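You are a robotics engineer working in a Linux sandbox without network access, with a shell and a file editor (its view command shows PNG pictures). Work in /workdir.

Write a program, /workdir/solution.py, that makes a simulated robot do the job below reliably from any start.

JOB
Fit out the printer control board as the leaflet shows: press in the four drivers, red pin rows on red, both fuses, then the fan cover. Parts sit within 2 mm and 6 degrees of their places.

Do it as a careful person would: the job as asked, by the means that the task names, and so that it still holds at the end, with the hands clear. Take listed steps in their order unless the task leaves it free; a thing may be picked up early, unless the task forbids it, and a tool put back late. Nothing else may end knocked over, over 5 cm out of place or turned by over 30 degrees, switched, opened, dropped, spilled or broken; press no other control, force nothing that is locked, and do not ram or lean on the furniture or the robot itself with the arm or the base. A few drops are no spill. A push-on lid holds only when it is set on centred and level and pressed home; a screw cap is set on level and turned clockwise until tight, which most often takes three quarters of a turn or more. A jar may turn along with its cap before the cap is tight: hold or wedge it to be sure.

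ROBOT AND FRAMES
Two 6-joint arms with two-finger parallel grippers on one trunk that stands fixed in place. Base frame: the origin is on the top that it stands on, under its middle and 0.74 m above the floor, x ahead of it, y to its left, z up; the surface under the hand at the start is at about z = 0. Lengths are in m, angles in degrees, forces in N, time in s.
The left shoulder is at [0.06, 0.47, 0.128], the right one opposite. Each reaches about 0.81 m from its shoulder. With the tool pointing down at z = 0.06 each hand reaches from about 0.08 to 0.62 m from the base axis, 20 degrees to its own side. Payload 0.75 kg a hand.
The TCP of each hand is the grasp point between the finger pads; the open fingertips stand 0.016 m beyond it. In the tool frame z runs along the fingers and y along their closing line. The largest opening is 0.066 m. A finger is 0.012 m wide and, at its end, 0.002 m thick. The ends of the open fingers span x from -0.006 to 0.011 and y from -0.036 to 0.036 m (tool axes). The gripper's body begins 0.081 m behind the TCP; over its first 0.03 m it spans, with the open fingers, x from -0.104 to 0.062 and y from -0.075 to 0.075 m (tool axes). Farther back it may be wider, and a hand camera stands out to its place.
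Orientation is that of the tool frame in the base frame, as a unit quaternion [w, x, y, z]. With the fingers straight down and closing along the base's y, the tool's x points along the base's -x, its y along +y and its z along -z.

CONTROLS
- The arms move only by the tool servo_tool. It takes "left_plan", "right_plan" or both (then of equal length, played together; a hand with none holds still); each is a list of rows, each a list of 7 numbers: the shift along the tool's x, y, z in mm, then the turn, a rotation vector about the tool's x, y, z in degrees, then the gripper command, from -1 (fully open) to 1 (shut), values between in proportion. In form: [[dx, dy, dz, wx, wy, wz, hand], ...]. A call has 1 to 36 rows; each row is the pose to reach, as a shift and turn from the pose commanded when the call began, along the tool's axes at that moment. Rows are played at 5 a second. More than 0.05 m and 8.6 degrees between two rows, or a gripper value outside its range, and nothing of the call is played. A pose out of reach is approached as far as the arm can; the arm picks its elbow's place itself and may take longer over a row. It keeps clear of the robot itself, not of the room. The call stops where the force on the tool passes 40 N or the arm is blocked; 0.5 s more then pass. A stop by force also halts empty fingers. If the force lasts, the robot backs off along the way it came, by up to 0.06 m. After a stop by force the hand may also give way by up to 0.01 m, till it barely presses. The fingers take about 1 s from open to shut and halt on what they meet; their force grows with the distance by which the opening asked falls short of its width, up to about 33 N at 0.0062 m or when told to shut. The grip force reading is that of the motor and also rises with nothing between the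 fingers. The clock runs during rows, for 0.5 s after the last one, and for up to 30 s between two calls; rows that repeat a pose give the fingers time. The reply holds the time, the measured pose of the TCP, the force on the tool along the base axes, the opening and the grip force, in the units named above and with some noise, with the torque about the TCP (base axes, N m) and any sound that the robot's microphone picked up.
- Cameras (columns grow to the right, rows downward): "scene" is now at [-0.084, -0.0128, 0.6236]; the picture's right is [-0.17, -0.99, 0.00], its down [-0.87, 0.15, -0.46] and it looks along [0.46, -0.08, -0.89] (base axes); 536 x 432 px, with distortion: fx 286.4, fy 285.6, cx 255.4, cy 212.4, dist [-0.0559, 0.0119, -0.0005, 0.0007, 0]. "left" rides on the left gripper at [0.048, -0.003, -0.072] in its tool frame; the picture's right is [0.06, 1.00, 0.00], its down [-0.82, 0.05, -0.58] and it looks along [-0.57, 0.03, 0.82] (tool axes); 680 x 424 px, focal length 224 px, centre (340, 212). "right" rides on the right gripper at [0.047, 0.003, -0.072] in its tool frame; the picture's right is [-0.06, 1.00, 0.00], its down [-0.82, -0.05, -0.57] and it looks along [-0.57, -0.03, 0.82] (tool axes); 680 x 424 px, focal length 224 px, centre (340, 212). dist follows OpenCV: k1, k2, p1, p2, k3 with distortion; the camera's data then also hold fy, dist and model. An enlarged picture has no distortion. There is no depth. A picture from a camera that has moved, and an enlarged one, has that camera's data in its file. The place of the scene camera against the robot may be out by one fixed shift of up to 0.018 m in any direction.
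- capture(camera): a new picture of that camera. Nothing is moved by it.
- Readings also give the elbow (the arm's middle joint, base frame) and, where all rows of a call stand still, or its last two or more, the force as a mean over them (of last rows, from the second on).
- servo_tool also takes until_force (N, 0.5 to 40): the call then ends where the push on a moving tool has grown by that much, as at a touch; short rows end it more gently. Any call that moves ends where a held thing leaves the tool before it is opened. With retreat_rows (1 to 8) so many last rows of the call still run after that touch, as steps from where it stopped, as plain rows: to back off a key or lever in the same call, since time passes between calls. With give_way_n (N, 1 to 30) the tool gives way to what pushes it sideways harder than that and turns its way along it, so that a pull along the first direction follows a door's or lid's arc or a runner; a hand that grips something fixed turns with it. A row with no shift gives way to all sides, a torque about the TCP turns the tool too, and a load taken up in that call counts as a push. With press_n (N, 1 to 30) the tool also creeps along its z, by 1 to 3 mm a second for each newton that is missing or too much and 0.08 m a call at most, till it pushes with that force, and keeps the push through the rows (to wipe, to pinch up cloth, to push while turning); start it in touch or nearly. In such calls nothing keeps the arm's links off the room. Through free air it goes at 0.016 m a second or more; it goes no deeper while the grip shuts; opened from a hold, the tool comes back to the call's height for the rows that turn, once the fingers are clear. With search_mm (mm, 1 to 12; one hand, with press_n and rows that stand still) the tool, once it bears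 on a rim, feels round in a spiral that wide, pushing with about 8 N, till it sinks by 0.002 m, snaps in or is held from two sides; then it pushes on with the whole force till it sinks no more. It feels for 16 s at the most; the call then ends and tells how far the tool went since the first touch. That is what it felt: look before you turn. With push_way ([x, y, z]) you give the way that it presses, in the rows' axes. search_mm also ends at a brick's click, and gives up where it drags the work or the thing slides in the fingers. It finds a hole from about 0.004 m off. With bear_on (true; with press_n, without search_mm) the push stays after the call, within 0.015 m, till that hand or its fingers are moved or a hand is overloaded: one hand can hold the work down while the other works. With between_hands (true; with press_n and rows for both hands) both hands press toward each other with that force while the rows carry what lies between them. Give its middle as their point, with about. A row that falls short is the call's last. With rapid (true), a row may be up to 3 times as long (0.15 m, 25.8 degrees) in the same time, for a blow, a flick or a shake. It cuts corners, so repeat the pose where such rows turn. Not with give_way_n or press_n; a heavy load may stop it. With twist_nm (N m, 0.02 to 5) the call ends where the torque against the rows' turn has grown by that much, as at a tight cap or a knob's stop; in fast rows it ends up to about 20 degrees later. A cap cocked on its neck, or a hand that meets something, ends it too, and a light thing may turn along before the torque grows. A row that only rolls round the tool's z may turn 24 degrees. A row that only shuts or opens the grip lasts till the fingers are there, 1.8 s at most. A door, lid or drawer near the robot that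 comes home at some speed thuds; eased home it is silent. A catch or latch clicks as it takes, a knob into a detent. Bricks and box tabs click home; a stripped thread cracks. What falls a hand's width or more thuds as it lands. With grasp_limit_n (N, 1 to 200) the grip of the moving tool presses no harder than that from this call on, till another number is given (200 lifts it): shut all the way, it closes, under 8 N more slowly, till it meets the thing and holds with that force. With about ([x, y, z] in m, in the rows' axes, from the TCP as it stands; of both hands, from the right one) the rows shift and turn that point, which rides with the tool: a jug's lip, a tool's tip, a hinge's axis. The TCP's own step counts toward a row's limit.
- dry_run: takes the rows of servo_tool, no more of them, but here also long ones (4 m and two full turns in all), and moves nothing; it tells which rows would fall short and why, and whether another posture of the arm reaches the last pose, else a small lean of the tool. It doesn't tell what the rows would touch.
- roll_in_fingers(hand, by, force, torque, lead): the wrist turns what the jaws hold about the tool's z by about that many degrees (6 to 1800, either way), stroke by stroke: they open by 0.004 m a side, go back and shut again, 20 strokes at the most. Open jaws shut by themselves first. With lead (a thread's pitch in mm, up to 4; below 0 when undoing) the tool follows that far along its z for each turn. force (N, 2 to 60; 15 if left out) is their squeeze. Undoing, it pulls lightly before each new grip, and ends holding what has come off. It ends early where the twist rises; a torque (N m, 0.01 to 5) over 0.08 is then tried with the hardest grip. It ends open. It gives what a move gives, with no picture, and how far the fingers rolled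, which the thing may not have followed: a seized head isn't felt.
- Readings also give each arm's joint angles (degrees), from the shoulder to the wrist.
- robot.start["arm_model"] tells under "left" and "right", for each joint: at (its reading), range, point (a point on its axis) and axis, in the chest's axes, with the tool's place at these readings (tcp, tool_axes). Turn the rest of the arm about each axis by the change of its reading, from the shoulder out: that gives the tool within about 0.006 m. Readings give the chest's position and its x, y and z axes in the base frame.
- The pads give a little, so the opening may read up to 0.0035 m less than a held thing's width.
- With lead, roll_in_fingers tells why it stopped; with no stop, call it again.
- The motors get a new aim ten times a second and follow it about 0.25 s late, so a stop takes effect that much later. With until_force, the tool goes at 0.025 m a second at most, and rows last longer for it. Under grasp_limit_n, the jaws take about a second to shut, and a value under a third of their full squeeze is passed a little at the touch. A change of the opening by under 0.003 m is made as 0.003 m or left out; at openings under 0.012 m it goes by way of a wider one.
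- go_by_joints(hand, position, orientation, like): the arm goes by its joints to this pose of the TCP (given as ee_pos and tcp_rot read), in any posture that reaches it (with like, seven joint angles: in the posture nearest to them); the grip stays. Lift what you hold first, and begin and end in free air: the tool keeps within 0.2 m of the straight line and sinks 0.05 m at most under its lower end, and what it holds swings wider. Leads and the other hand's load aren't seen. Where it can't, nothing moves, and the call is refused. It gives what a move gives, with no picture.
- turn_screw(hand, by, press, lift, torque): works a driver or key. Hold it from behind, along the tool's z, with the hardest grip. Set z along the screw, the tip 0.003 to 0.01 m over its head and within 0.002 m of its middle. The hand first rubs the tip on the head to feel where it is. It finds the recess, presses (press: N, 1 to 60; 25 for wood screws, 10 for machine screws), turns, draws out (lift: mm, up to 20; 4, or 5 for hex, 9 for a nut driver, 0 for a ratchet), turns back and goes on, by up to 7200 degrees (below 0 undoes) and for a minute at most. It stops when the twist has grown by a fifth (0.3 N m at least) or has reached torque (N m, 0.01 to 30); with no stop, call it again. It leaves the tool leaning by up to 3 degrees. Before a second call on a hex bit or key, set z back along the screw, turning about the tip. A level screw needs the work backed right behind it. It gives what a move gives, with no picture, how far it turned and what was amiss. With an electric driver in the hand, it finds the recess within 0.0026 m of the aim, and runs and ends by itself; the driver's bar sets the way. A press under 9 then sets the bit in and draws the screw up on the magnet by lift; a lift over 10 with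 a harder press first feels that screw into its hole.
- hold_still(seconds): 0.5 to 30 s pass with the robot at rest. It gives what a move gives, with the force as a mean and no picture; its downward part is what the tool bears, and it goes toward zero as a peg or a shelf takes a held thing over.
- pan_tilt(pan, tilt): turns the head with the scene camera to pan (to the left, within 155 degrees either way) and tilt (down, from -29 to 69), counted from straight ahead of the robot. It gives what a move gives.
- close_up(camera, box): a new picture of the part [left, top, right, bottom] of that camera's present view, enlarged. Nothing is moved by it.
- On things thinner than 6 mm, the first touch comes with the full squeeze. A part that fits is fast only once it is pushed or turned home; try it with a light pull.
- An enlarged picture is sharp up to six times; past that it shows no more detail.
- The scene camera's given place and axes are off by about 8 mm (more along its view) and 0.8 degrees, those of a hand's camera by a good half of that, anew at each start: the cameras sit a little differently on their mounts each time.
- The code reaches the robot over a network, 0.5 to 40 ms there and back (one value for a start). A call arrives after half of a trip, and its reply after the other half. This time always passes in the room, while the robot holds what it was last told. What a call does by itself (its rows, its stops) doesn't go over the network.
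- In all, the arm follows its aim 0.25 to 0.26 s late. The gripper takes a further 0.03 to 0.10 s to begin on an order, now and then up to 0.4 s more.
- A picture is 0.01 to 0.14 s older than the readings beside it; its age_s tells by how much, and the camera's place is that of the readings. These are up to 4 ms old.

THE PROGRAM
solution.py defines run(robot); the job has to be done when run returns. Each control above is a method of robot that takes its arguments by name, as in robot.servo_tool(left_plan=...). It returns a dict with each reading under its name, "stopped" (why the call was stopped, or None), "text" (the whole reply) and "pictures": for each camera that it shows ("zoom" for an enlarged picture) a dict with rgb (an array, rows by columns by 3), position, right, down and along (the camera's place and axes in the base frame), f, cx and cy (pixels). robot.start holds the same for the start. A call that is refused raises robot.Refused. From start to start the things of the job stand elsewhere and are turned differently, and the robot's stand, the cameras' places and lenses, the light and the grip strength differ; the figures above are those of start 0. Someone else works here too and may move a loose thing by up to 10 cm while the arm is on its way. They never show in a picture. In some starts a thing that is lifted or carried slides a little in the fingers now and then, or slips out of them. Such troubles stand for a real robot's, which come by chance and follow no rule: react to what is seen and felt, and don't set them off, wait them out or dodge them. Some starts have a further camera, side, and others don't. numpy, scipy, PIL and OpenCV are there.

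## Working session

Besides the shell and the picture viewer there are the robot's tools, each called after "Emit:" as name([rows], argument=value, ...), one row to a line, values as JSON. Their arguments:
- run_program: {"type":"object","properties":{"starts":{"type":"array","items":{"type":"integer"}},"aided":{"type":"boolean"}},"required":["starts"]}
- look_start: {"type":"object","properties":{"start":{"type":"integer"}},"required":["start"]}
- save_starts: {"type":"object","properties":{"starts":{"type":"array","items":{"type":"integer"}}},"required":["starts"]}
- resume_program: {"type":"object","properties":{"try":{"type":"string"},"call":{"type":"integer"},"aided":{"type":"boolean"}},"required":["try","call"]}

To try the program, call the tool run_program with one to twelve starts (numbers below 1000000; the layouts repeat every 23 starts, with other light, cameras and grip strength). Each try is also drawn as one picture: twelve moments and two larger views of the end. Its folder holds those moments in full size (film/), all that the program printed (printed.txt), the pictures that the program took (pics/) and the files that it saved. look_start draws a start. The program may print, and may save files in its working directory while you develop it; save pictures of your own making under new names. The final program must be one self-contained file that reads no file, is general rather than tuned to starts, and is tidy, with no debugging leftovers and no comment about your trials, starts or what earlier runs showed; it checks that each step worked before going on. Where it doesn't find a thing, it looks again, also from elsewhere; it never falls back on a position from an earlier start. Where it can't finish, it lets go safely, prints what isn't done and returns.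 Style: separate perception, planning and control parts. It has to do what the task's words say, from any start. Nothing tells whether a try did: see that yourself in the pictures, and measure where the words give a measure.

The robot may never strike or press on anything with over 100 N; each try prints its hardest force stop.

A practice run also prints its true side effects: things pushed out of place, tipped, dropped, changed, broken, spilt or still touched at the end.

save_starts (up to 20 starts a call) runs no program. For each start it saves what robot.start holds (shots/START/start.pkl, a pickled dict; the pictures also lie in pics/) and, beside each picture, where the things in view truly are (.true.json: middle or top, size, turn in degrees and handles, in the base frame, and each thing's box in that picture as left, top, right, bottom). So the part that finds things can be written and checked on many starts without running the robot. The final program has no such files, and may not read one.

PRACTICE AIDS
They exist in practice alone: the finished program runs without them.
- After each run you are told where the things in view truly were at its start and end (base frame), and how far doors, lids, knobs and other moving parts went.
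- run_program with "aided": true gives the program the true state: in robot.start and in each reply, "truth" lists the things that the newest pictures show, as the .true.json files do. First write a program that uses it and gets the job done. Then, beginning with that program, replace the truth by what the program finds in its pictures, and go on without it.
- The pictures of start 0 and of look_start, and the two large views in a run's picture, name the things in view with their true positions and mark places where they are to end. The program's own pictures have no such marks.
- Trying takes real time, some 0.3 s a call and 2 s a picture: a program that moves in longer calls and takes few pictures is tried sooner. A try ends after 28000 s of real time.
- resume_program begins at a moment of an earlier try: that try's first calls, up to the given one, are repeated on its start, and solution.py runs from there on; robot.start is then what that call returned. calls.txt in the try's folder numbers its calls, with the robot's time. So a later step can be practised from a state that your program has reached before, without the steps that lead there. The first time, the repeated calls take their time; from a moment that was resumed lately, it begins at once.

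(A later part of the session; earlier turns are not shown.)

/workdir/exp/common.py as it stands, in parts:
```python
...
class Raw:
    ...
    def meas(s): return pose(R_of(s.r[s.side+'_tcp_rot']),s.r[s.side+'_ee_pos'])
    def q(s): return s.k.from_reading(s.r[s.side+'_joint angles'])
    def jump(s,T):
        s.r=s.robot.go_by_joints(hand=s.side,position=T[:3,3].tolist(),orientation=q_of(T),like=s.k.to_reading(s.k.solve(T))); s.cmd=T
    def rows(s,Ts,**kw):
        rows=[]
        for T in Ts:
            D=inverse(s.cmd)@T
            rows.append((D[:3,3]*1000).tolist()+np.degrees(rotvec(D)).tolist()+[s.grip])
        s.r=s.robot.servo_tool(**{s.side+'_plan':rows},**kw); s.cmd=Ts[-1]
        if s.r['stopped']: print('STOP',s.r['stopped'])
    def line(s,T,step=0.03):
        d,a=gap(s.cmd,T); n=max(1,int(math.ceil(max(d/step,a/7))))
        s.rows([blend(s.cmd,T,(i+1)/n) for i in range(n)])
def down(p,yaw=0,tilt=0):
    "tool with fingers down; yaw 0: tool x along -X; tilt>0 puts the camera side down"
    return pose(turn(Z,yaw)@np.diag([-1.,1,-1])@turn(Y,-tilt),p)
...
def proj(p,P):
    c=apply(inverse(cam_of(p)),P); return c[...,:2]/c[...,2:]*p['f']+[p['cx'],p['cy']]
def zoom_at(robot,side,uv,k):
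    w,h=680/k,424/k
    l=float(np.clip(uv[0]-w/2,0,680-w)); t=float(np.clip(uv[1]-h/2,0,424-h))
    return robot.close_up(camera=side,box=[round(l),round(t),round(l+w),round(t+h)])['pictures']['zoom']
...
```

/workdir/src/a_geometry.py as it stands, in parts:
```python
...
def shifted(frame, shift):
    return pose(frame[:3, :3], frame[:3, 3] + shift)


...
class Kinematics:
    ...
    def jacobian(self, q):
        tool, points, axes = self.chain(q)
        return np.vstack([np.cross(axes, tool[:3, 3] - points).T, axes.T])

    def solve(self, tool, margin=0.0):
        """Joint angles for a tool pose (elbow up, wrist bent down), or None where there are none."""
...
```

Emit:
run_program(starts=[0])

```text
start 0: the program ran to its end; ended at 86 s after 73 calls; force stops 0; side effects: none; picture: runs/012_start0/film.png
truly, at the start (base frame, m): white motor driver middle [0.406, -0.221, 0.008], turned -156.0 degrees; white motor driver middle [0.138, -0.162, 0.008], turned -119.0 degrees; purple motor driver middle [0.329, -0.172, 0.008], turned 161.0 degrees; green motor driver middle [0.407, -0.117, 0.008], turned -51.0 degrees; red blade fuse middle [0.395, -0.186, 0.002], turned -135.0 degrees; blue blade fuse middle [0.292, 0.098, 0.002], turned -90.0 degrees; fan cover middle [0.246, 0.178, 0.024], turned 178.0 degrees; control board leaflet middle [0.598, -0.006, 0.133], turned -86.0 degrees; yellow air duct middle [0.364, 0.231, 0.011], turned -90.0 degrees; green air duct middle [0.42, 0.241, 0.011], turned -90.0 degrees; fuse holder middle [0.235, -0.198, 0.006], turned -90.0 degrees; fan shroud middle [0.39, 0.31, 0.023], turned -90.0 degrees; carriage front plate middle [0.27, 0.325, 0.014], turned -90.0 degrees; hot end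 middle [0.403, 0.375, 0.011], turned -90.0 degrees
truly, at the end (base frame, m): white motor driver middle [0.406, -0.221, 0.008], turned -156.0 degrees; white motor driver middle [0.138, -0.162, 0.008], turned -119.0 degrees; purple motor driver middle [0.329, -0.172, 0.008], turned 161.0 degrees; green motor driver middle [0.407, -0.117, 0.008], turned -51.0 degrees; red blade fuse middle [0.395, -0.186, 0.002], turned -135.0 degrees; blue blade fuse middle [0.292, 0.098, 0.002], turned -90.0 degrees; fan cover middle [0.246, 0.178, 0.024], turned 178.0 degrees; fuse holder middle [0.235, -0.198, 0.006], turned -90.0 degrees; carriage front plate middle [0.27, 0.325, 0.014], turned -90.0 degrees; control board leaflet middle [0.598, -0.006, 0.133], turned -86.0 degrees; wheel spacer middle [0.217, 0.449, 0.005], turned 90.0 degrees; fan shroud middle [0.39, 0.31, 0.023], turned -90.0 degrees; wheel spacer middle [0.217, 0.493, 0.005], turned 90.0 degrees; hot end middle [0.403, 0.375, 0.011], turned -90.0 degrees; yellow air duct middle [0.364, 0.231, 0.011], turned -90.0 degrees; carriage back plate middle [0.31, 0.515, 0.027], turned -90.0 degrees
4   0.15  0.2  -0.05 -0.14] [1.5 0.9 3.4] [-0.17  0.14 -0.01]
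x.3 55.6 [-0.6 -1.  -4.7] [-0.46  0.34  0.  ] [-0.01  0.36  0.31  0.2  -0.08 -0.11] [-1.3 -0.3  2.7] [-0.1   0.04 -0.03]
x.3 56.4 [-0.9 -1.  -4.8] [-0.46  0.34  0.  ] [ 0.02  0.33  0.38  0.2  -0.1  -0.08] [-0.6 -2.2  2.5] [-0.1   0.02  0.  ]
x.3 57.1 [-1.1 -1.  -6.2] [-0.46  0.46  0.  ] [ 0.04  0.39  0.44  0.2  -0.13 -0.06] [-4.6 -7.9 -1. ] [ 0.12 -0.04 -0.01]
x.3 57.8 [-1.3 -0.9 -6.2] [-0.46  0.46  0.  ] [ 0.07  0.45  0.4   0.2  -0.16 -0.03] [-3.9 -6.3 -0.1] [ 0.14 -0.01  0.02]
x.3 58.5 [-1.6 -0.9 -6.2] [-0.46  0.46  0.  ] [ 0.1   0.42  0.47  0.2  -0.18  0.  ] [-3.8 -6.  -0.2] [ 0.12 -0.07  0.01]
x.3 59.2 [-2.  -1.  -6.7] [-0.57  0.46  0.  ] [ 0.03  0.48  0.53  0.2  -0.21  0.03] [-5.  -7.9 -1.1] [ 0.13 -0.11  0.01]
x.3 59.9 [-1.3 -1.6 -7. ] [-0.46  0.46  0.  ] [-0.04  0.44  0.6   0.2  -0.24 -0.14] [-3.3 -5.1  0. ] [ 0.12 -0.06 -0.01]
x.3 60.6 [-1.6 -1.6 -7. ] [-0.46  0.46  0.  ] [-0.01  0.4   0.66  0.2  -0.27 -0.11] [-3.7 -4.7 -0.8] [ 0.09 -0.04 -0.01]
x.3 61.3 [-1.8 -1.6 -7. ] [-0.57  0.46  0.  ] [ 0.01  0.37  0.63  0.2  -0.3  -0.09] [-3.7 -4.9  0.1] [ 0.12 -0.06 -0.06]
x.3 62.0 [-2.  -1.6 -7. ] [-0.46  0.46  0.  ] [ 0.04  0.33  0.69  0.2  -0.22 -0.06] [-5.7 -9.1 -0.7] [ 0.23 -0.1  -0.03]
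x.3 62.8 [-2.2 -1.5 -7. ] [-0.46  0.46  0.  ] [ 0.07  0.29  0.76  0.2  -0.25 -0.03] [-4.8 -9.5 -0.9] [ 0.19 -0.11 -0.04]
x.3 63.5 [-2.5 -1.5 -6.9] [-0.57  0.46  0.  ] [ 0.1   0.26  0.82  0.2  -0.28 -0.  ] [-6.3 -9.3 -1.6] [ 0.16 -0.13 -0.01]
x.3 64.2 [-2.3 -2.  -7.3] [-0.69  0.57  0.  ] [ 0.03  0.32  0.79  0.2  -0.21 -0.07] [ -6.5 -10.3  -3. ] [ 0.2  -0.1  -0.03]
x.3 64.9 [-2.4 -1.8 -6.8] [-0.69  0.57  0.  ] [ 0.06  0.38  0.65  0.2  -0.13 -0.04] [ -6.7 -11.5  -1.1] [ 0.2  -0.11  0.  ]
hold3 68.4 [-1.8 -1.2 -6.7] [-0.57  0.57  0.  ] [ 0.06  0.38  0.55  0.2  -0.13 -0.04] [-4.5 -5.5  0.3] [ 0.09 -0.05  0.01]
hold3 71.9 [-1.5 -1.2 -6.8] [-0.57  0.57  0.  ] [ 0.06  0.48  0.45  0.2  -0.03 -0.04] [-3.3 -4.4  0.3] [ 0.03 -0.05  0.01]
hold3 75.4 [-1.3 -1.1 -7. ] [-0.57  0.57 -0.11] [ 0.06  0.48  0.35  0.2  -0.03 -0.04] [-3.2 -3.  -0.7] [ 0.01 -0.04 -0.04]
hold3 78.9 [-1.2 -1.2 -6.9] [-0.57  0.57 -0.11] [-0.04  0.58  0.35  0.2  -0.03 -0.04] [-1.9 -3.  -0.5] [ 0.   -0.01 -0.01]
hold3 82.4 [-1.1 -1.3 -7.2] [-0.69  0.57 -0.11] [-0.04  0.58  0.35  0.2  -0.03 -0.04] [-1.7 -3.7 -0.3] [-0.02 -0.01 -0.02]
hold3 85.9 [-1.  -1.2 -7.3] [-0.69  0.57 -0.11] [-0.04  0.68  0.25  0.2  -0.03 -0.04] [-1.8 -4.1 -0.3] [ 0.06 -0.07  0.  ]
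```

```bash
cd /workdir; cat $(ls -d runs/* | tail -1)/printed.txt
```

```text
hold 5.7 [ 0.  -1.9 -3.8] [-0.34  0.46  0.  ] [-0.14  0.2   0.34  0.2   0.06 -0.24] [1.8 2.  3.5] [-0.17  0.11  0.01]
hold 6.7 [-0.1 -2.  -4.2] [-0.34  0.46  0.  ] [-0.14  0.2   0.44  0.2   0.06 -0.24] [1.4 1.9 3.2] [-0.16  0.09  0.02]
hold 7.7 [-0.4 -2.3 -4.1] [-0.46  0.46  0.  ] [-0.14  0.2   0.44  0.2   0.06 -0.24] [1.2 2.7 2. ] [-0.17  0.09  0.  ]
hold 8.7 [-0.5 -2.3 -4.4] [-0.46  0.46  0.  ] [-0.14  0.2   0.44  0.2  -0.04 -0.24] [0.8 1.  2.9] [-0.14  0.1  -0.02]
hold 9.7 [-0.5 -2.1 -4.8] [-0.46  0.46  0.  ] [-0.14  0.2   0.54  0.2  -0.04 -0.24] [1.3 0.1 2.2] [-0.13  0.09  0.03]
hold 10.7 [-0.6 -2.2 -5.1] [-0.57  0.46  0.  ] [-0.14  0.3   0.54  0.2  -0.04 -0.24] [0.8 0.2 2.5] [-0.11  0.08  0.  ]
zero 11.4 [-0.6 -2.2 -5.3] [-0.57  0.46  0.  ] [-0.14  0.3   0.54  0.2  -0.04 -0.24] [0.9 0.  1.2] [-0.12  0.09  0.02]
zero 12.1 [-0.6 -2.3 -5.6] [-0.57  0.57  0.  ] [-0.14  0.3   0.54  0.2  -0.04 -0.24] [ 0.6 -0.3  0.7] [-0.11  0.1   0.02]
zero 12.8 [-0.6 -2.3 -5.8] [-0.57  0.57  0.  ] [-0.14  0.3   0.54  0.2  -0.04 -0.24] [-0.2 -0.5  1.3] [-0.12  0.05  0.04]
zero 13.5 [-0.7 -2.3 -5.9] [-0.57  0.57  0.  ] [-0.14  0.3   0.64  0.2  -0.04 -0.24] [ 0.6 -0.4  2.1] [-0.1   0.08  0.01]
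zero 14.2 [-0.7 -2.3 -6.1] [-0.57  0.57  0.  ] [-0.14  0.3   0.64  0.2  -0.04 -0.24] [ 0.  -0.8  1.9] [-0.12  0.04  0.02]
zero 15.0 [-0.7 -2.2 -6.1] [-0.57  0.57  0.  ] [-0.04  0.3   0.64  0.2  -0.04 -0.24] [ 0.4 -0.9  1.6] [-0.08  0.03  0.04]
zero 15.7 [-0.7 -2.2 -6.2] [-0.69  0.57  0.  ] [-0.04  0.3   0.64  0.2  -0.04 -0.24] [-0.4 -0.4  0.3] [-0.14  0.03  0.01]
zero 16.4 [-0.8 -2.2 -6.4] [-0.69  0.57  0.  ] [-0.04  0.3   0.64  0.2  -0.04 -0.24] [ 0.  -1.2  0.9] [-0.13  0.01  0.02]
zero 17.1 [-0.8 -2.2 -6.5] [-0.69  0.57  0.  ] [-0.04  0.3   0.64  0.2  -0.04 -0.24] [ 0.5 -0.1  0.4] [-0.08  0.04  0.03]
zero 17.8 [-0.8 -2.2 -6.6] [-0.69  0.57  0.  ] [-0.04  0.4   0.64  0.2  -0.04 -0.14] [0.4 0.1 1.6] [-0.12  0.06  0.03]
hold 18.8 [-1.1 -2.4 -6.9] [-0.69  0.57  0.11] [-0.04  0.4   0.64  0.2  -0.04 -0.14] [-0.7 -0.2  1.4] [-0.07  0.05  0.01]
hold 19.8 [-1.1 -2.4 -7.1] [-0.69  0.57  0.11] [-0.04  0.4   0.64  0.2  -0.04 -0.14] [-0.5 -1.5  1.8] [-0.13  0.05 -0.01]
hold 20.8 [-1.2 -2.4 -7.2] [-0.69  0.57  0.11] [-0.04  0.4   0.64  0.2  -0.04 -0.14] [ 0.4 -1.6  1. ] [-0.04  0.02 -0.01]
hold 21.8 [-1.2 -2.4 -7.4] [-0.69  0.57  0.11] [-0.04  0.4   0.64  0.2  -0.14 -0.14] [-0.7 -1.3  1. ] [-0.08  0.03  0.02]
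hold 22.8 [-1.1 -2.  -7.3] [-0.69  0.57  0.11] [-0.04  0.4   0.64  0.2  -0.14 -0.14] [-0.8 -0.7  0.4] [-0.08  0.03 -0.04]
hold 23.8 [-1.2 -2.  -7.4] [-0.8   0.69  0.11] [-0.04  0.4   0.74  0.2  -0.14 -0.14] [-0.3 -1.6  0.9] [-0.06  0.05  0.04]
zero5 25.3 [-1.2 -2.  -7.6] [-0.8   0.69  0.11] [-0.04  0.4   0.74  0.2  -0.14 -0.14] [-0.4 -1.8  0.8] [-0.05  0.01  0.01]
zero5 26.8 [-1.3 -2.  -7.7] [-0.8   0.69  0.11] [-0.04  0.4   0.74  0.2  -0.14 -0.14] [ 0.1 -1.9  1.7] [-0.05  0.03  0.02]
zero5 28.4 [-1.4 -1.9 -8. ] [-0.8   0.69  0.11] [-0.04  0.5   0.74  0.2  -0.14 -0.14] [-0.4 -1.7  0.7] [-0.06 -0.01  0.01]
zero5 29.9 [-1.4 -1.9 -8.1] [-0.8   0.69  0.11] [-0.04  0.5   0.74  0.2  -0.14 -0.14] [-0.8 -1.2 -0.3] [-0.04  0.04  0.03]
zero5 31.4 [-1.4 -1.9 -8.2] [-0.8   0.69  0.11] [-0.04  0.5   0.74  0.2  -0.14 -0.14] [-0.3 -0.8  0.9] [-0.08 -0.01 -0.04]
zero5 32.9 [-1.5 -1.8 -8.4] [-0.8   0.69  0.11] [-0.04  0.5   0.74  0.2  -0.14 -0.14] [-0.7 -1.6  0.3] [-0.06  0.05 -0.01]
down1 33.6 [-1.5 -1.8 -7.5] [-0.8   0.69  0.11] [-0.04  0.48  0.59  0.2   0.04 -0.14] [ 0.1  0.2 -0.7] [-0.16  0.09  0.02]
down1 34.3 [-1.3 -1.5 -6.6] [-0.69  0.57  0.11] [-0.04  0.46  0.43  0.2   0.11 -0.14] [1.4 0.6 3.4] [-0.18  0.1  -0.01]
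down1 35.0 [-1.2 -1.4 -5.7] [-0.69  0.57  0.11] [-0.04  0.43  0.28  0.2   0.19 -0.14] [-1.6 -1.4  1.7] [-0.17  0.09  0.01]
down1 35.7 [-0.5 -0.8 -5.6] [-0.46  0.46  0.11] [-0.04  0.41  0.32  0.2  -0.04 -0.14] [1.1 3.6 3.4] [-0.2   0.13  0.  ]
down1 36.4 [-0.6 -0.8 -4.9] [-0.46  0.46  0.11] [-0.04  0.39  0.17  0.2   0.14 -0.14] [1.5 3.8 2.9] [-0.17  0.12  0.05]
down1 37.2 [-0.6 -0.8 -4.7] [-0.34  0.46  0.11] [-0.04  0.37  0.12  0.2   0.11 -0.14] [2.7 3.5 3.7] [-0.18  0.08  0.05]
down1 37.9 [-0.6 -0.9 -3.9] [-0.46  0.46  0.11] [-0.04  0.44 -0.03  0.2   0.29 -0.14] [-1.   0.2  2.9] [-0.14  0.09  0.03]
down1 38.6 [-0.3 -0.5 -3.2] [-0.34  0.34  0.11] [-0.04  0.42 -0.08  0.2   0.26 -0.14] [1.2 3.5 3.7] [-0.18  0.1   0.  ]
down1 39.3 [-0.4 -0.8 -3.8] [-0.46  0.46  0.11] [-0.04  0.39  0.07  0.2   0.14 -0.14] [2.3 3.3 3.5] [-0.18  0.13 -0.01]
down1 40.0 [-0.5 -0.8 -4.4] [-0.46  0.46  0.11] [-0.04  0.47  0.13  0.2   0.11 -0.14] [2.1 3.7 3.7] [-0.15  0.11 -0.04]
down1 40.7 [-0.5 -0.8 -4.4] [-0.46  0.46  0.  ] [-0.04  0.44  0.08  0.2   0.08 -0.14] [1.7 2.3 2.6] [-0.19  0.14  0.03]
down1 41.4 [-0.3 -0.5 -4. ] [-0.34  0.46  0.  ] [-0.04  0.41  0.04  0.2   0.05 -0.14] [2.7 3.6 4.4] [-0.17  0.12  0.05]
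down1 42.1 [-0.8 -1.1 -4.8] [-0.46  0.46  0.  ] [-0.04  0.38  0.29  0.2   0.03 -0.14] [1.4 3.7 4.2] [-0.15  0.15  0.06]
down1 42.9 [-0.8 -1.1 -4.1] [-0.46  0.46  0.  ] [-0.04  0.35  0.15  0.2   0.1  -0.14] [-0.4  1.5  3. ] [-0.19  0.1   0.03]
down1x5 44.4 [-0.6 -1.1 -4.3] [-0.46  0.34  0.  ] [-0.04  0.32  0.21  0.2   0.07 -0.14] [1.6 3.3 4. ] [-0.18  0.07 -0.01]
down1x5 45.9 [-0.5 -1.  -3.8] [-0.46  0.34  0.  ] [-0.04  0.29  0.17  0.2   0.04 -0.14] [0.7 1.5 3.5] [-0.18  0.11 -0.02]
down1x5 47.4 [-0.4 -1.1 -3.6] [-0.46  0.34  0.  ] [-0.04  0.36  0.03  0.2   0.21 -0.14] [0.5 0.6 2.6] [-0.17  0.1  -0.01]
down1x5 48.9 [-0.2 -1.  -3.1] [-0.46  0.34  0.  ] [-0.04  0.33 -0.01  0.2   0.28 -0.14] [1.3 1.4 4.2] [-0.12  0.11  0.01]
down1x5 50.4 [-0.1 -0.5 -3.1] [-0.34  0.34  0.  ] [-0.04  0.4  -0.15  0.2   0.15 -0.14] [1.8 3.3 3.6] [-0.19  0.11 -0.01]
down1x5 51.9 [-0.4 -1.  -4.8] [-0.46  0.46  0.  ] [-0.04  0.37  0.22  0.2   0.02 -0.14] [-2.  -0.6  2.7] [-0.08  0.05 -0.02]
down1x5 53.4 [-0.5 -1.2 -4.2] [-0.46  0.46  0.  ] [-0.04  0.43  0.08  0.2   0.18 -0.14] [-0.7  0.1  2.6] [-0.14  0.07 -0.03]
down1x5 54.9 [-0.3 -0.9 -4.4] [-0.34  0.46  0.  ] [-0.04  0.4   0.15  0.2  -0.05 -0.14] [1.5 0.9 3.4] [-0.17  0.14 -0.01]
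x.3 55.6 [-0.6 -1.  -4.7] [-0.46  0.34  0.  ] [-0.01  0.36  0.31  0.2  -0.08 -0.11] [-1.3 -0.3  2.7] [-0.1   0.04 -0.03]
x.3 56.4 [-0.9 -1.  -4.8] [-0.46  0.34  0.  ] [ 0.02  0.33  0.38  0.2  -0.1  -0.08] [-0.6 -2.2  2.5] [-0.1   0.02  0.  ]
x.3 57.1 [-1.1 -1.  -6.2] [-0.46  0.46  0.  ] [ 0.04  0.39  0.44  0.2  -0.13 -0.06] [-4.6 -7.9 -1. ] [ 0.12 -0.04 -0.01]
x.3 57.8 [-1.3 -0.9 -6.2] [-0.46  0.46  0.  ] [ 0.07  0.45  0.4   0.2  -0.16 -0.03] [-3.9 -6.3 -0.1] [ 0.14 -0.01  0.02]
x.3 58.5 [-1.6 -0.9 -6.2] [-0.46  0.46  0.  ] [ 0.1   0.42  0.47  0.2  -0.18  0.  ] [-3.8 -6.  -0.2] [ 0.12 -0.07  0.01]
x.3 59.2 [-2.  -1.  -6.7] [-0.57  0.46  0.  ] [ 0.03  0.48  0.53  0.2  -0.21  0.03] [-5.  -7.9 -1.1] [ 0.13 -0.11  0.01]
x.3 59.9 [-1.3 -1.6 -7. ] [-0.46  0.46  0.  ] [-0.04  0.44  0.6   0.2  -0.24 -0.14] [-3.3 -5.1  0. ] [ 0.12 -0.06 -0.01]
x.3 60.6 [-1.6 -1.6 -7. ] [-0.46  0.46  0.  ] [-0.01  0.4   0.66  0.2  -0.27 -0.11] [-3.7 -4.7 -0.8] [ 0.09 -0.04 -0.01]
x.3 61.3 [-1.8 -1.6 -7. ] [-0.57  0.46  0.  ] [ 0.01  0.37  0.63  0.2  -0.3  -0.09] [-3.7 -4.9  0.1] [ 0.12 -0.06 -0.06]
x.3 62.0 [-2.  -1.6 -7. ] [-0.46  0.46  0.  ] [ 0.04  0.33  0.69  0.2  -0.22 -0.06] [-5.7 -9.1 -0.7] [ 0.23 -0.1  -0.03]
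x.3 62.8 [-2.2 -1.5 -7. ] [-0.46  0.46  0.  ] [ 0.07  0.29  0.76  0.2  -0.25 -0.03] [-4.8 -9.5 -0.9] [ 0.19 -0.11 -0.04]
x.3 63.5 [-2.5 -1.5 -6.9] [-0.57  0.46  0.  ] [ 0.1   0.26  0.82  0.2  -0.28 -0.  ] [-6.3 -9.3 -1.6] [ 0.16 -0.13 -0.01]
x.3 64.2 [-2.3 -2.  -7.3] [-0.69  0.57  0.  ] [ 0.03  0.32  0.79  0.2  -0.21 -0.07] [ -6.5 -10.3  -3. ] [ 0.2  -0.1  -0.03]
x.3 64.9 [-2.4 -1.8 -6.8] [-0.69  0.57  0.  ] [ 0.06  0.38  0.65  0.2  -0.13 -0.04] [ -6.7 -11.5  -1.1] [ 0.2  -0.11  0.  ]
hold3 68.4 [-1.8 -1.2 -6.7] [-0.57  0.57  0.  ] [ 0.06  0.38  0.55  0.2  -0.13 -0.04] [-4.5 -5.5  0.3] [ 0.09 -0.05  0.01]
hold3 71.9 [-1.5 -1.2 -6.8] [-0.57  0.57  0.  ] [ 0.06  0.48  0.45  0.2  -0.03 -0.04] [-3.3 -4.4  0.3] [ 0.03 -0.05  0.01]
hold3 75.4 [-1.3 -1.1 -7. ] [-0.57  0.57 -0.11] [ 0.06  0.48  0.35  0.2  -0.03 -0.04] [-3.2 -3.  -0.7] [ 0.01 -0.04 -0.04]
hold3 78.9 [-1.2 -1.2 -6.9] [-0.57  0.57 -0.11] [-0.04  0.58  0.35  0.2  -0.03 -0.04] [-1.9 -3.  -0.5] [ 0.   -0.01 -0.01]
hold3 82.4 [-1.1 -1.3 -7.2] [-0.69  0.57 -0.11] [-0.04  0.58  0.35  0.2  -0.03 -0.04] [-1.7 -3.7 -0.3] [-0.02 -0.01 -0.02]
hold3 85.9 [-1.  -1.2 -7.3] [-0.69  0.57 -0.11] [-0.04  0.68  0.25  0.2  -0.03 -0.04] [-1.8 -4.1 -0.3] [ 0.06 -0.07  0.  ]
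```

```bash
cd /workdir; cat > exp/noise.py <<'E'
def run(robot):
    A={s:Raw(robot,s) for s in('left','right')}
    A['left'].jump(down([0.25,0.36,0.25]))
    a=A['right']; T=down([0.33,-0.03,0.12]); a.jump(shifted(T,Z*0.04)); a.line(T)
    a.r=robot.hold_still(seconds=30)
    log=[]
    def show(tag):
        a.r=robot.hold_still(seconds=0.5)
        m=a.meas(); w=np.r_[a.r['right_wrist_force'],a.r['right_torque']]
        print(tag,(m[:3,3]-T[:3,3])*1000,'tau',a.k.jacobian(a.q()).T@w)
    for i in range(4): a.rows([T]); show('zero')
    for d in (1e-6,1e-4,5e-4):
        for i in range(8): a.rows([shifted(T,X*d*(i%2==0))]); show(f'alt{d}')
    for i in range(8): a.rows([shifted(T,X*5e-4),T]); show(f'two')
    for i in range(8): a.rows([shifted(T,X*5e-4),T,T,T]); show(f'two+rest')
    for i in range(6): a.grip=-1+0.3*(i%2==0); a.rows([T]); show(f'grip')
    for i in range(6): a.jump(T); show(f'jump')
E
cat src/a_geometry.py exp/common.py exp/noise.py > solution.py
```

```text
(no output)
```

Emit:
run_program(starts=[0])

```text
start 0: the program ran to its end; ended at 139 s after 116 calls; force stops 0; side effects: none; picture: runs/013_start0/film.png
truly, at the start (base frame, m): white motor driver middle [0.406, -0.221, 0.008], turned -156.0 degrees; white motor driver middle [0.138, -0.162, 0.008], turned -119.0 degrees; purple motor driver middle [0.329, -0.172, 0.008], turned 161.0 degrees; green motor driver middle [0.407, -0.117, 0.008], turned -51.0 degrees; red blade fuse middle [0.395, -0.186, 0.002], turned -135.0 degrees; blue blade fuse middle [0.292, 0.098, 0.002], turned -90.0 degrees; fan cover middle [0.246, 0.178, 0.024], turned 178.0 degrees; control board leaflet middle [0.598, -0.006, 0.133], turned -86.0 degrees; yellow air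 duct middle [0.364, 0.231, 0.011], turned -90.0 degrees; green air duct middle [0.42, 0.241, 0.011], turned -90.0 degrees; fuse holder middle [0.235, -0.198, 0.006], turned -90.0 degrees; fan shroud middle [0.39, 0.31, 0.023], turned -90.0 degrees; carriage front plate middle [0.27, 0.325, 0.014], turned -90.0 degrees; hot end middle [0.403, 0.375, 0.011], turned -90.0 degrees
truly, at the end (base frame, m): white motor driver middle [0.406, -0.221, 0.008], turned -156.0 degrees; white motor driver middle [0.138, -0.162, 0.008], turned -119.0 degrees; purple motor driver middle [0.329, -0.172, 0.008], turned 161.0 degrees; green motor driver middle [0.407, -0.117, 0.008], turned -51.0 degrees; red blade fuse middle [0.395, -0.186, 0.002], turned -135.0 degrees; blue blade fuse middle [0.292, 0.098, 0.002], turned -90.0 degrees; fan cover middle [0.246, 0.178, 0.024], turned 178.0 degrees; fuse holder middle [0.235, -0.198, 0.006], turned -90.0 degrees; carriage front plate middle [0.27, 0.325, 0.014], turned -90.0 degrees; wheel spacer middle [0.217, 0.449, 0.005], turned 90.0 degrees; control board leaflet middle [0.598, -0.006, 0.133], turned -86.0 degrees; fan shroud middle [0.39, 0.31, 0.023], turned -90.0 degrees; wheel spacer middle [0.217, 0.493, 0.005], turned 90.0 degrees; hot end middle [0.403, 0.375, 0.011], turned -90.0 degrees; yellow air duct middle [0.364, 0.231, 0.011], turned -90.0 degrees; carriage back plate middle [0.31, 0.515, 0.027], turned -90.0 degrees
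 [-0.01  0.    0.66  0.02  0.63 -0.01]
alt0.0005 [-1.2 -1.5 -9.9] tau [0.1  0.15 0.56 0.06 0.47 0.04]
alt0.0005 [ -1.1  -1.4 -10. ] tau [ 0.21 -0.09  0.37  0.08  0.44  0.01]
alt0.0005 [ -1.1  -1.3 -10.1] tau [-0.12  0.65  1.47 -0.07  0.92 -0.02]
alt0.0005 [ -1.   -1.3 -10.1] tau [ 0.22  0.27  0.87  0.06  0.59 -0.05]
alt0.0005 [ -1.   -1.2 -10.1] tau [-0.59  0.31  1.01 -0.19  0.71  0.02]
alt0.0005 [ -0.9  -1.2 -10.1] tau [-0.02  0.27  0.63 -0.01  0.39  0.01]
alt0.0005 [ -0.9  -1.1 -10.1] tau [-0.28 -0.28  0.29 -0.11  0.37  0.02]
alt0.0005 [ -0.8  -1.1 -10.1] tau [-0.13  0.15  0.75 -0.08  0.56 -0.01]
two [ -0.8  -1.2 -10.2] tau [ 0.07 -0.18 -0.32 -0.02 -0.2   0.  ]
two [ -0.8  -1.3 -10.4] tau [ 0.09 -0.68 -0.67  0.06 -0.24  0.01]
two [ -0.8  -1.4 -10.6] tau [-0.01 -0.15  0.12 -0.    0.18  0.01]
two [ -0.7  -1.5 -10.5] tau [ 0.11  0.04  0.03  0.03  0.03 -0.04]
two [ -0.6  -1.5 -10.4] tau [-0.04  0.94  1.58 -0.01  0.86  0.02]
two [ -0.5  -1.4 -10.2] tau [ 0.62  0.37  0.99  0.25  0.64 -0.  ]
two [ -0.5  -1.3 -10.2] tau [ 0.01  0.37  0.93  0.03  0.62 -0.  ]
two [ -0.4  -1.2 -10.2] tau [ 0.32  0.64  1.23  0.16  0.75 -0.01]
two+rest [ -0.3  -1.2 -10.2] tau [-0.36  0.62  0.84 -0.14  0.41  0.  ]
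two+rest [ -0.3  -1.2 -10.2] tau [ 0.57  0.44  0.62  0.2   0.33 -0.02]
two+rest [ -0.3  -1.1 -10.3] tau [-0.14 -0.21  0.57 -0.04  0.62  0.04]
two+rest [ -0.3  -1.  -10.2] tau [0.5  0.62 0.94 0.2  0.43 0.01]
two+rest [ -0.4  -0.7 -10.2] tau [-0.31  0.34  1.   -0.14  0.61 -0.01]
two+rest [ -0.6  -0.9 -10.5] tau [-0.02 -1.08 -1.61  0.   -0.81  0.03]
two+rest [ -0.8  -1.2 -10.9] tau [-0.09 -1.01 -1.26 -0.05 -0.57 -0.02]
two+rest [ -0.7  -1.2 -10.8] tau [ 0.13  0.4   0.9   0.06  0.56 -0.  ]
grip [ -0.5  -0.9 -11. ] tau [-0.22 -0.71 -1.02 -0.11 -0.41  0.04]
grip [ -0.6  -1.1 -10.9] tau [-0.08  0.58  0.9   0.01  0.39 -0.01]
grip [ -0.4  -0.9 -11.1] tau [-0.04 -0.26 -0.96 -0.05 -0.62 -0.01]
grip [ -0.5  -1.  -11.2] tau [-0.13 -0.37 -0.19 -0.03 -0.09 -0.  ]
grip [ -0.6  -1.1 -12.9] tau [-0.17  0.16  0.2  -0.09  0.09  0.01]
grip [ -0.9  -1.8 -11.9] tau [ 0.4  -0.73 -0.76  0.09 -0.19 -0.04]
jump [ -0.9  -1.8 -12.1] tau [-0.01 -0.46 -0.64 -0.09 -0.25 -0.01]
jump [ -0.9  -1.9 -12.1] tau [ 0.33 -0.79 -0.64  0.05 -0.06 -0.02]
jump [ -0.8  -1.9 -12.2] tau [ 0.1  -0.43 -0.63  0.   -0.27 -0.01]
jump [ -0.8  -1.9 -12.3] tau [ 0.2  -0.35 -0.48  0.05 -0.16 -0.02]
jump [ -0.8  -1.9 -12.3] tau [-0.12 -0.63 -0.81 -0.03 -0.36  0.03]
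jump [ -0.8  -1.9 -12.4] tau [-0.15 -0.29 -0.47 -0.09 -0.21 -0.01]
```

```bash
cd /workdir; head -40 $(ls -d runs/* | tail -1)/printed.txt
```

```text
zero [-1.5 -1.8 -8.7] tau [ 0.13 -0.44  0.09  0.05  0.35  0.01]
zero [-1.5 -1.8 -8.8] tau [ 0.11 -0.31  0.21 -0.03  0.36 -0.05]
zero [-1.5 -1.8 -9. ] tau [-0.01 -0.24  0.21 -0.01  0.35  0.01]
zero [-1.6 -1.8 -9.1] tau [-0.04  0.3   0.54 -0.03  0.34  0.02]
alt1e-06 [-1.6 -1.7 -8.9] tau [-0.13 -0.25  0.26 -0.1   0.39 -0.02]
alt1e-06 [-1.6 -1.7 -9. ] tau [-0.18 -0.42 -0.03 -0.06  0.21  0.03]
alt1e-06 [-1.6 -1.7 -9.1] tau [-0.37  0.07  0.29 -0.11  0.22  0.02]
alt1e-06 [-1.6 -1.7 -9.2] tau [ 0.22 -0.09  0.21  0.04  0.24  0.  ]
alt1e-06 [-1.6 -1.7 -9.3] tau [-0.25 -0.39  0.17 -0.11  0.36 -0.01]
alt1e-06 [-1.6 -1.7 -9.4] tau [ 0.03  0.17  0.23 -0.01  0.12 -0.03]
alt1e-06 [-1.6 -1.9 -9.6] tau [-0.66  0.04  0.39 -0.28  0.34  0.01]
alt1e-06 [-1.6 -1.9 -9.7] tau [ 0.14 -0.16  0.16  0.03  0.21 -0.03]
alt0.0001 [-1.6 -1.8 -9.6] tau [ 0.2   0.39  1.09  0.05  0.75 -0.01]
alt0.0001 [-1.5 -1.7 -9.6] tau [0.27 0.15 1.1  0.12 0.89 0.01]
alt0.0001 [-1.4 -1.7 -9.6] tau [-0.01  0.11  0.76  0.02  0.61 -0.  ]
alt0.0001 [-1.4 -1.6 -9.6] tau [0.41 0.45 0.98 0.13 0.64 0.  ]
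alt0.0001 [-1.4 -1.6 -9.6] tau [-0.44  0.29  0.81 -0.14  0.57 -0.02]
alt0.0001 [-1.3 -1.6 -9.7] tau [ 0.15 -0.37  0.22  0.06  0.37 -0.01]
alt0.0001 [-1.3 -1.5 -9.7] tau [-0.03 -0.27  0.39 -0.02  0.53 -0.01]
alt0.0001 [-1.2 -1.5 -9.8] tau [-0.01  0.    0.66  0.02  0.63 -0.01]
alt0.0005 [-1.2 -1.5 -9.9] tau [0.1  0.15 0.56 0.06 0.47 0.04]
alt0.0005 [ -1.1  -1.4 -10. ] tau [ 0.21 -0.09  0.37  0.08  0.44  0.01]
alt0.0005 [ -1.1  -1.3 -10.1] tau [-0.12  0.65  1.47 -0.07  0.92 -0.02]
alt0.0005 [ -1.   -1.3 -10.1] tau [ 0.22  0.27  0.87  0.06  0.59 -0.05]
alt0.0005 [ -1.   -1.2 -10.1] tau [-0.59  0.31  1.01 -0.19  0.71  0.02]
alt0.0005 [ -0.9  -1.2 -10.1] tau [-0.02  0.27  0.63 -0.01  0.39  0.01]
alt0.0005 [ -0.9  -1.1 -10.1] tau [-0.28 -0.28  0.29 -0.11  0.37  0.02]
alt0.0005 [ -0.8  -1.1 -10.1] tau [-0.13  0.15  0.75 -0.08  0.56 -0.01]
two [ -0.8  -1.2 -10.2] tau [ 0.07 -0.18 -0.32 -0.02 -0.2   0.  ]
two [ -0.8  -1.3 -10.4] tau [ 0.09 -0.68 -0.67  0.06 -0.24  0.01]
two [ -0.8  -1.4 -10.6] tau [-0.01 -0.15  0.12 -0.    0.18  0.01]
two [ -0.7  -1.5 -10.5] tau [ 0.11  0.04  0.03  0.03  0.03 -0.04]
two [ -0.6  -1.5 -10.4] tau [-0.04  0.94  1.58 -0.01  0.86  0.02]
two [ -0.5  -1.4 -10.2] tau [ 0.62  0.37  0.99  0.25  0.64 -0.  ]
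two [ -0.5  -1.3 -10.2] tau [ 0.01  0.37  0.93  0.03  0.62 -0.  ]
two [ -0.4  -1.2 -10.2] tau [ 0.32  0.64  1.23  0.16  0.75 -0.01]
two+rest [ -0.3  -1.2 -10.2] tau [-0.36  0.62  0.84 -0.14  0.41  0.  ]
two+rest [ -0.3  -1.2 -10.2] tau [ 0.57  0.44  0.62  0.2   0.33 -0.02]
two+rest [ -0.3  -1.1 -10.3] tau [-0.14 -0.21  0.57 -0.04  0.62  0.04]
two+rest [ -0.3  -1.  -10.2] tau [0.5  0.62 0.94 0.2  0.43 0.01]
```

```bash
cd /workdir; cat > exp/noise.py <<'E'
def run(robot):
    A={s:Raw(robot,s) for s in('left','right')}
    A['left'].jump(down([0.25,0.36,0.25]))
    a=A['right']; T=down([0.17,0.0,0.06]); a.jump(shifted(T,Z*0.04)); a.jump(T)
    def show(tag):
        m=a.meas(); w=np.r_[a.r['right_wrist_force'],a.r['right_torque']]
        print(tag,round(a.r['t'],1),(m[:3,3]-T[:3,3])*1000,'z',round(m[2,3]*1000,1),np.degrees(a.q()-a.k.solve(T)),'F',w[:3],a.r['stopped'])
    for i in range(14): T=shifted(T,-Z*0.001); a.jump(T); show('jump-z')
    for i in range(14): T=shifted(T,X*0.0005); a.jump(T); show('jump+x')
    for i in range(7):
        T=shifted(T,-Z*0.003)
        try: a.jump(T); show('jump-3z')
        except robot.Refused as e: print('refused',e); break
    print(a.r['text'])
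    T=down([0.17,0.0,0.06]); a.jump(shifted(T,Z*0.04)); a.jump(T); show('back')
    a.grip=1; a.rows([T]*6); show('shut')
    for n in (5,10,20):
        a.r=robot.servo_tool(right_plan=[[0,0,0,0,0,0,1]]*15,press_n=n); show('press'); print(a.r['text'].split('t:')[0], a.r['text'].split('head pan')[1])
    a.r=robot.hold_still(seconds=1); show('hold')
    a.r=robot.servo_tool(right_plan=[[0,0,-40,0,0,0,1]]); show('up')
E
cat src/a_geometry.py exp/common.py exp/noise.py > solution.py
```

```text
(no output)
```

Emit:
run_program(starts=[0])

```text
start 0: the program ran to its end; ended at 47 s after 46 calls; force stops 0; side effects: none; picture: runs/014_start0/film.png
truly, at the start (base frame, m): white motor driver middle [0.406, -0.221, 0.008], turned -156.0 degrees; white motor driver middle [0.138, -0.162, 0.008], turned -119.0 degrees; purple motor driver middle [0.329, -0.172, 0.008], turned 161.0 degrees; green motor driver middle [0.407, -0.117, 0.008], turned -51.0 degrees; red blade fuse middle [0.395, -0.186, 0.002], turned -135.0 degrees; blue blade fuse middle [0.292, 0.098, 0.002], turned -90.0 degrees; fan cover middle [0.246, 0.178, 0.024], turned 178.0 degrees; control board leaflet middle [0.598, -0.006, 0.133], turned -86.0 degrees; yellow air duct middle [0.364, 0.231, 0.011], turned -90.0 degrees; green air duct middle [0.42, 0.241, 0.011], turned -90.0 degrees; fuse holder middle [0.235, -0.198, 0.006], turned -90.0 degrees; fan shroud middle [0.39, 0.31, 0.023], turned -90.0 degrees; carriage front plate middle [0.27, 0.325, 0.014], turned -90.0 degrees; hot end middle [0.403, 0.375, 0.011], turned -90.0 degrees
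truly, at the end (base frame, m): white motor driver middle [0.406, -0.221, 0.008], turned -156.0 degrees; white motor driver middle [0.138, -0.162, 0.008], turned -119.0 degrees; purple motor driver middle [0.329, -0.172, 0.008], turned 161.0 degrees; green motor driver middle [0.407, -0.117, 0.008], turned -51.0 degrees; red blade fuse middle [0.395, -0.186, 0.002], turned -135.0 degrees; blue blade fuse middle [0.292, 0.098, 0.002], turned -90.0 degrees; fan cover middle [0.246, 0.178, 0.024], turned 178.0 degrees; fuse holder middle [0.235, -0.198, 0.006], turned -90.0 degrees; carriage front plate middle [0.27, 0.325, 0.014], turned -90.0 degrees; wheel spacer middle [0.217, 0.449, 0.005], turned 90.0 degrees; fan shroud middle [0.39, 0.31, 0.023], turned -90.0 degrees; wheel spacer middle [0.217, 0.493, 0.005], turned 90.0 degrees; hot end middle [0.403, 0.375, 0.011], turned -90.0 degrees; yellow air duct middle [0.364, 0.231, 0.011], turned -90.0 degrees; carriage back plate middle [0.31, 0.515, 0.027], turned -90.0 degrees; hot end clamp middle [0.425, 0.44, 0.013], turned -90.0 degrees
 -4.3] z 41.7 [0.23 0.33 0.32 0.1  0.06 0.13] F [-1.3 -1.8  2.5] None
jump+x 23.5 [-2.  -2.1 -5.1] z 40.9 [0.19 0.4  0.36 0.1  0.04 0.09] F [-1.9 -7.7  0.4] None
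jump+x 24.2 [-2.  -2.3 -5.2] z 40.8 [0.15 0.38 0.4  0.1  0.02 0.15] F [-1.3 -4.8  1.1] None
jump+x 25.0 [-2.  -2.4 -5.2] z 40.8 [0.1  0.36 0.34 0.1  0.01 0.1 ] F [-1.3 -6.2  0.5] None
jump-3z 25.7 [-1.6 -2.2 -3.6] z 39.4 [0.1  0.34 0.1  0.1  0.36 0.1 ] F [-1.5 -3.1  2.3] None
jump-3z 26.4 [-1.6 -1.2 -3.1] z 36.9 [ 0.1   0.41 -0.12  0.1   0.41  0.1 ] F [ 0.7 -0.3  2.5] None
jump-3z 27.1 [-1.1  0.1 -2. ] z 35.0 [ 0.1   0.38 -0.24  0.1   0.26  0.1 ] F [0.3 2.  4.1] None
jump-3z 27.9 [-1.2 -0.7 -1.3] z 32.7 [ 0.1   0.25 -0.16  0.1   0.31  0.1 ] F [0.9 3.1 3.6] None
jump-3z 28.6 [-1.  -0.4 -1.5] z 29.5 [ 0.1   0.31 -0.26  0.1   0.35  0.1 ] F [0.5 2.6 3.2] None
jump-3z 29.3 [-0.7 -0.1 -1.9] z 26.1 [ 0.1   0.37 -0.36  0.1   0.39  0.1 ] F [0.9 0.9 2.9] None
jump-3z 30.0 [-1.  -0.4 -2.6] z 22.4 [ 0.1   0.43 -0.16  0.1   0.23  0.  ] F [-0.9  3.8  3.2] None
t: 30.0
left_ee_pos: [0.2505, 0.3591, 0.2451]
left_tcp_rot: [-0.007, -0.002, 1.0, 0.004]
left_wrist_force: [2.7, -1.6, 0.4]
left_torque: [0.01, 0.02, 0.02]
left_opening: 0.066
left_finger_force: 0.0
left_joint angles: [30.2, -25.5, 0.0, 111.6, 0.0, 94.9, 30.3]
left_elbow: [-0.005, 0.5082, 0.4242]
right_ee_pos: [0.176, -0.0004, 0.0224]
right_tcp_rot: [-0.002, 0.001, 1.0, -0.004]
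right_wrist_force: [-0.9, 3.8, 3.2]
right_torque: [-0.22, 0.01, 0.01]
right_opening: 0.066
right_finger_force: 0.1
right_joint angles: [76.1, 32.9, 0.0, 81.9, 0.1, 65.7, 76.0]
right_elbow: [0.1111, -0.2628, 0.3479]
chest position: [-0.0002, 0.0001, 0.1281]
chest axes: [[1.0, 0.0, 0.0], [0.0, 1.0, 0.0], [0.0, 0.0, 1.0]]
head pan, tilt: [-9.6, 62.4]
back 31.8 [ 1.5 -0.5 -1.1] z 58.9 [-0.2   0.35 -0.43  0.1   0.48 -0.2 ] F [0.2 3.  3.6] None
shut 34.3 [ 0.5 -1.4 -3.9] z 56.1 [-0.1   0.35  0.17  0.2  -0.02 -0.2 ] F [0.7 1.1 1.8] None
press 37.8 [  1.1  -0.6 -47.3] z 12.7 [-0.1   3.85  3.07  0.1  -6.62 -0.2 ] F [ 1.6  4.2 12.8] None
 , tilt: [-9.6, 62.4]
press 41.3 [  1.1  -0.6 -47.3] z 12.7 [-0.1   3.75  3.17  0.1  -6.72 -0.2 ] F [ 1.7  4.  13.2] None
 , tilt: [-9.6, 62.4]
press 44.9 [  1.1  -0.7 -47.3] z 12.7 [-0.1   3.45  3.67  0.1  -7.42 -0.1 ] F [-0.5 -4.5 21.4] None
 , tilt: [-9.6, 62.4]
hold 46.4 [  1.1  -0.7 -47.3] z 12.7 [-0.1   3.45  3.77  0.1  -7.42 -0.1 ] F [ 0.2 -3.4 21.6] None
up 47.1 [ -1.1  -8.  -41.4] z 18.6 [-0.1   3.45  2.47  0.2  -3.12 -0.2 ] F [ 0.6 -0.7 -3.7] None
```

```bash
cd /workdir; head -40 $(ls -d runs/* | tail -1)/printed.txt
```

```text
jump-z 5.7 [ 0.7 -0.4 -2.3] z 56.7 [-0.1   0.38 -0.22  0.1   0.24 -0.2 ] F [0.7 2.7 3.1] None
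jump-z 6.4 [ 0.7 -0.4 -2.1] z 55.9 [-0.1   0.41 -0.31  0.1   0.29 -0.2 ] F [0.5 3.  3.6] None
jump-z 7.1 [ 0.6 -0.5 -1.6] z 55.4 [-0.1   0.34 -0.29  0.1   0.45 -0.2 ] F [0.8 2.8 2.9] None
jump-z 7.8 [ 0.7 -1.  -2.1] z 53.9 [-0.1   0.28 -0.18  0.1   0.3  -0.2 ] F [0.7 2.4 3. ] None
jump-z 8.6 [ 0.4 -0.8 -2.2] z 52.8 [-0.1   0.31 -0.16  0.1   0.25 -0.2 ] F [0.2 2.5 4.5] None
jump-z 9.3 [ 0.6 -0.7 -2.4] z 51.6 [-0.1   0.34 -0.15  0.1   0.21 -0.2 ] F [1.2 2.9 3.6] None
jump-z 10.0 [ 0.5 -0.8 -1.8] z 51.2 [-0.1   0.27 -0.23  0.1   0.36 -0.2 ] F [0.2 3.4 3.4] None
jump-z 10.7 [ 0.6 -0.6 -2. ] z 50.0 [-0.1   0.3  -0.21  0.1   0.32 -0.2 ] F [1.8 2.7 4. ] None
jump-z 11.4 [ 0.5 -0.4 -1.9] z 49.1 [-0.1   0.33 -0.29  0.1   0.27 -0.2 ] F [1.3 2.8 3. ] None
jump-z 12.1 [ 0.4 -0.4 -2.3] z 47.7 [-0.1   0.45 -0.28  0.1   0.32 -0.2 ] F [1.1 2.8 3.5] None
jump-z 12.8 [ 0.3 -1.  -2.7] z 46.3 [-0.1   0.38 -0.16  0.1   0.27 -0.2 ] F [0.3 2.  3.1] None
jump-z 13.6 [ 0.3 -0.6 -2.1] z 45.9 [-0.1   0.41 -0.24  0.1   0.33 -0.2 ] F [0.3 2.5 2.8] None
jump-z 14.3 [ 0.6 -0.2 -2.5] z 44.5 [-0.1   0.44 -0.22  0.1   0.28 -0.2 ] F [0.2 3.  3.3] None
jump-z 15.0 [ 0.6 -0.3 -1.8] z 44.2 [-0.1   0.36 -0.29  0.1   0.43 -0.2 ] F [0.6 1.5 3.9] None
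jump+x 15.7 [-0.1 -0.6 -2.5] z 43.5 [-0.04  0.44 -0.26  0.1   0.32 -0.14] F [-0.4  1.5  2.3] None
jump+x 16.4 [-0.7 -0.7 -2.7] z 43.3 [ 0.01  0.42 -0.12  0.1   0.3  -0.09] F [-0.5  0.9  3. ] None
jump+x 17.1 [-1.2 -0.8 -3. ] z 43.0 [ 0.07  0.4  -0.08  0.1   0.28 -0.03] F [0.4 1.1 2.4] None
jump+x 17.8 [-1.6 -1.  -3.3] z 42.7 [ 0.13  0.38 -0.05  0.1   0.27  0.03] F [0.8 2.  1.9] None
jump+x 18.5 [-1.6 -1.  -3.5] z 42.5 [ 0.19  0.36 -0.01  0.1   0.15  0.09] F [0.5 2.7 2.6] None
jump+x 19.2 [-1.9 -1.2 -3.8] z 42.2 [0.14 0.34 0.13 0.1  0.14 0.04] F [-0.2 -3.2  2. ] None
jump+x 20.0 [-1.9 -1.3 -4. ] z 42.0 [0.1  0.41 0.17 0.1  0.12 0.1 ] F [-1.2 -2.3  1.1] None
jump+x 20.7 [-1.8 -1.9 -4.1] z 41.9 [0.16 0.39 0.2  0.1  0.1  0.06] F [-1.5 -2.   1.6] None
jump+x 21.4 [-1.8 -2.  -4.2] z 41.8 [0.12 0.37 0.24 0.1  0.09 0.12] F [-0.5 -1.1  1.3] None
jump+x 22.1 [-2.  -1.9 -4.1] z 41.9 [0.17 0.35 0.28 0.1  0.07 0.17] F [-1.9 -2.   1.4] None
jump+x 22.8 [-2.  -2.1 -4.3] z 41.7 [0.23 0.33 0.32 0.1  0.06 0.13] F [-1.3 -1.8  2.5] None
jump+x 23.5 [-2.  -2.1 -5.1] z 40.9 [0.19 0.4  0.36 0.1  0.04 0.09] F [-1.9 -7.7  0.4] None
jump+x 24.2 [-2.  -2.3 -5.2] z 40.8 [0.15 0.38 0.4  0.1  0.02 0.15] F [-1.3 -4.8  1.1] None
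jump+x 25.0 [-2.  -2.4 -5.2] z 40.8 [0.1  0.36 0.34 0.1  0.01 0.1 ] F [-1.3 -6.2  0.5] None
jump-3z 25.7 [-1.6 -2.2 -3.6] z 39.4 [0.1  0.34 0.1  0.1  0.36 0.1 ] F [-1.5 -3.1  2.3] None
jump-3z 26.4 [-1.6 -1.2 -3.1] z 36.9 [ 0.1   0.41 -0.12  0.1   0.41  0.1 ] F [ 0.7 -0.3  2.5] None
jump-3z 27.1 [-1.1  0.1 -2. ] z 35.0 [ 0.1   0.38 -0.24  0.1   0.26  0.1 ] F [0.3 2.  4.1] None
jump-3z 27.9 [-1.2 -0.7 -1.3] z 32.7 [ 0.1   0.25 -0.16  0.1   0.31  0.1 ] F [0.9 3.1 3.6] None
jump-3z 28.6 [-1.  -0.4 -1.5] z 29.5 [ 0.1   0.31 -0.26  0.1   0.35  0.1 ] F [0.5 2.6 3.2] None
jump-3z 29.3 [-0.7 -0.1 -1.9] z 26.1 [ 0.1   0.37 -0.36  0.1   0.39  0.1 ] F [0.9 0.9 2.9] None
jump-3z 30.0 [-1.  -0.4 -2.6] z 22.4 [ 0.1   0.43 -0.16  0.1   0.23  0.  ] F [-0.9  3.8  3.2] None
t: 30.0
left_ee_pos: [0.2505, 0.3591, 0.2451]
left_tcp_rot: [-0.007, -0.002, 1.0, 0.004]
left_wrist_force: [2.7, -1.6, 0.4]
left_torque: [0.01, 0.02, 0.02]
```

```bash
cd /workdir; cat > exp/body.py <<'E'
def run(robot):
    L,R=Raw(robot,'left'),Raw(robot,'right')
    L.jump(down([0.25,0.36,0.25]))
    log=[]
    R.jump(down([0.28,-0.12,0.10],0))
    L.jump(down([0.28,0.17,0.16],-90,50))
    for yaw,g in ((0,-1),(90,-1),(90,1),(-90,0.5)):
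        R.grip=g; R.jump(down([0.28,-0.12,0.10],yaw)); R.rows([R.cmd]*6)
        p=robot.capture(camera='left')['pictures']['left']
        z=zoom_at(robot,'left',proj(p,np.array([0.28,-0.12,0.2])),1.4)
        log.append(dict(pic=p,zoom=z,tool=R.meas(),opening=R.r['right_opening']))
    pickle.dump(log,open('log.pkl','wb'))
E
cat src/a_geometry.py exp/common.py exp/body.py > solution.py
```

```text
(no output)
```

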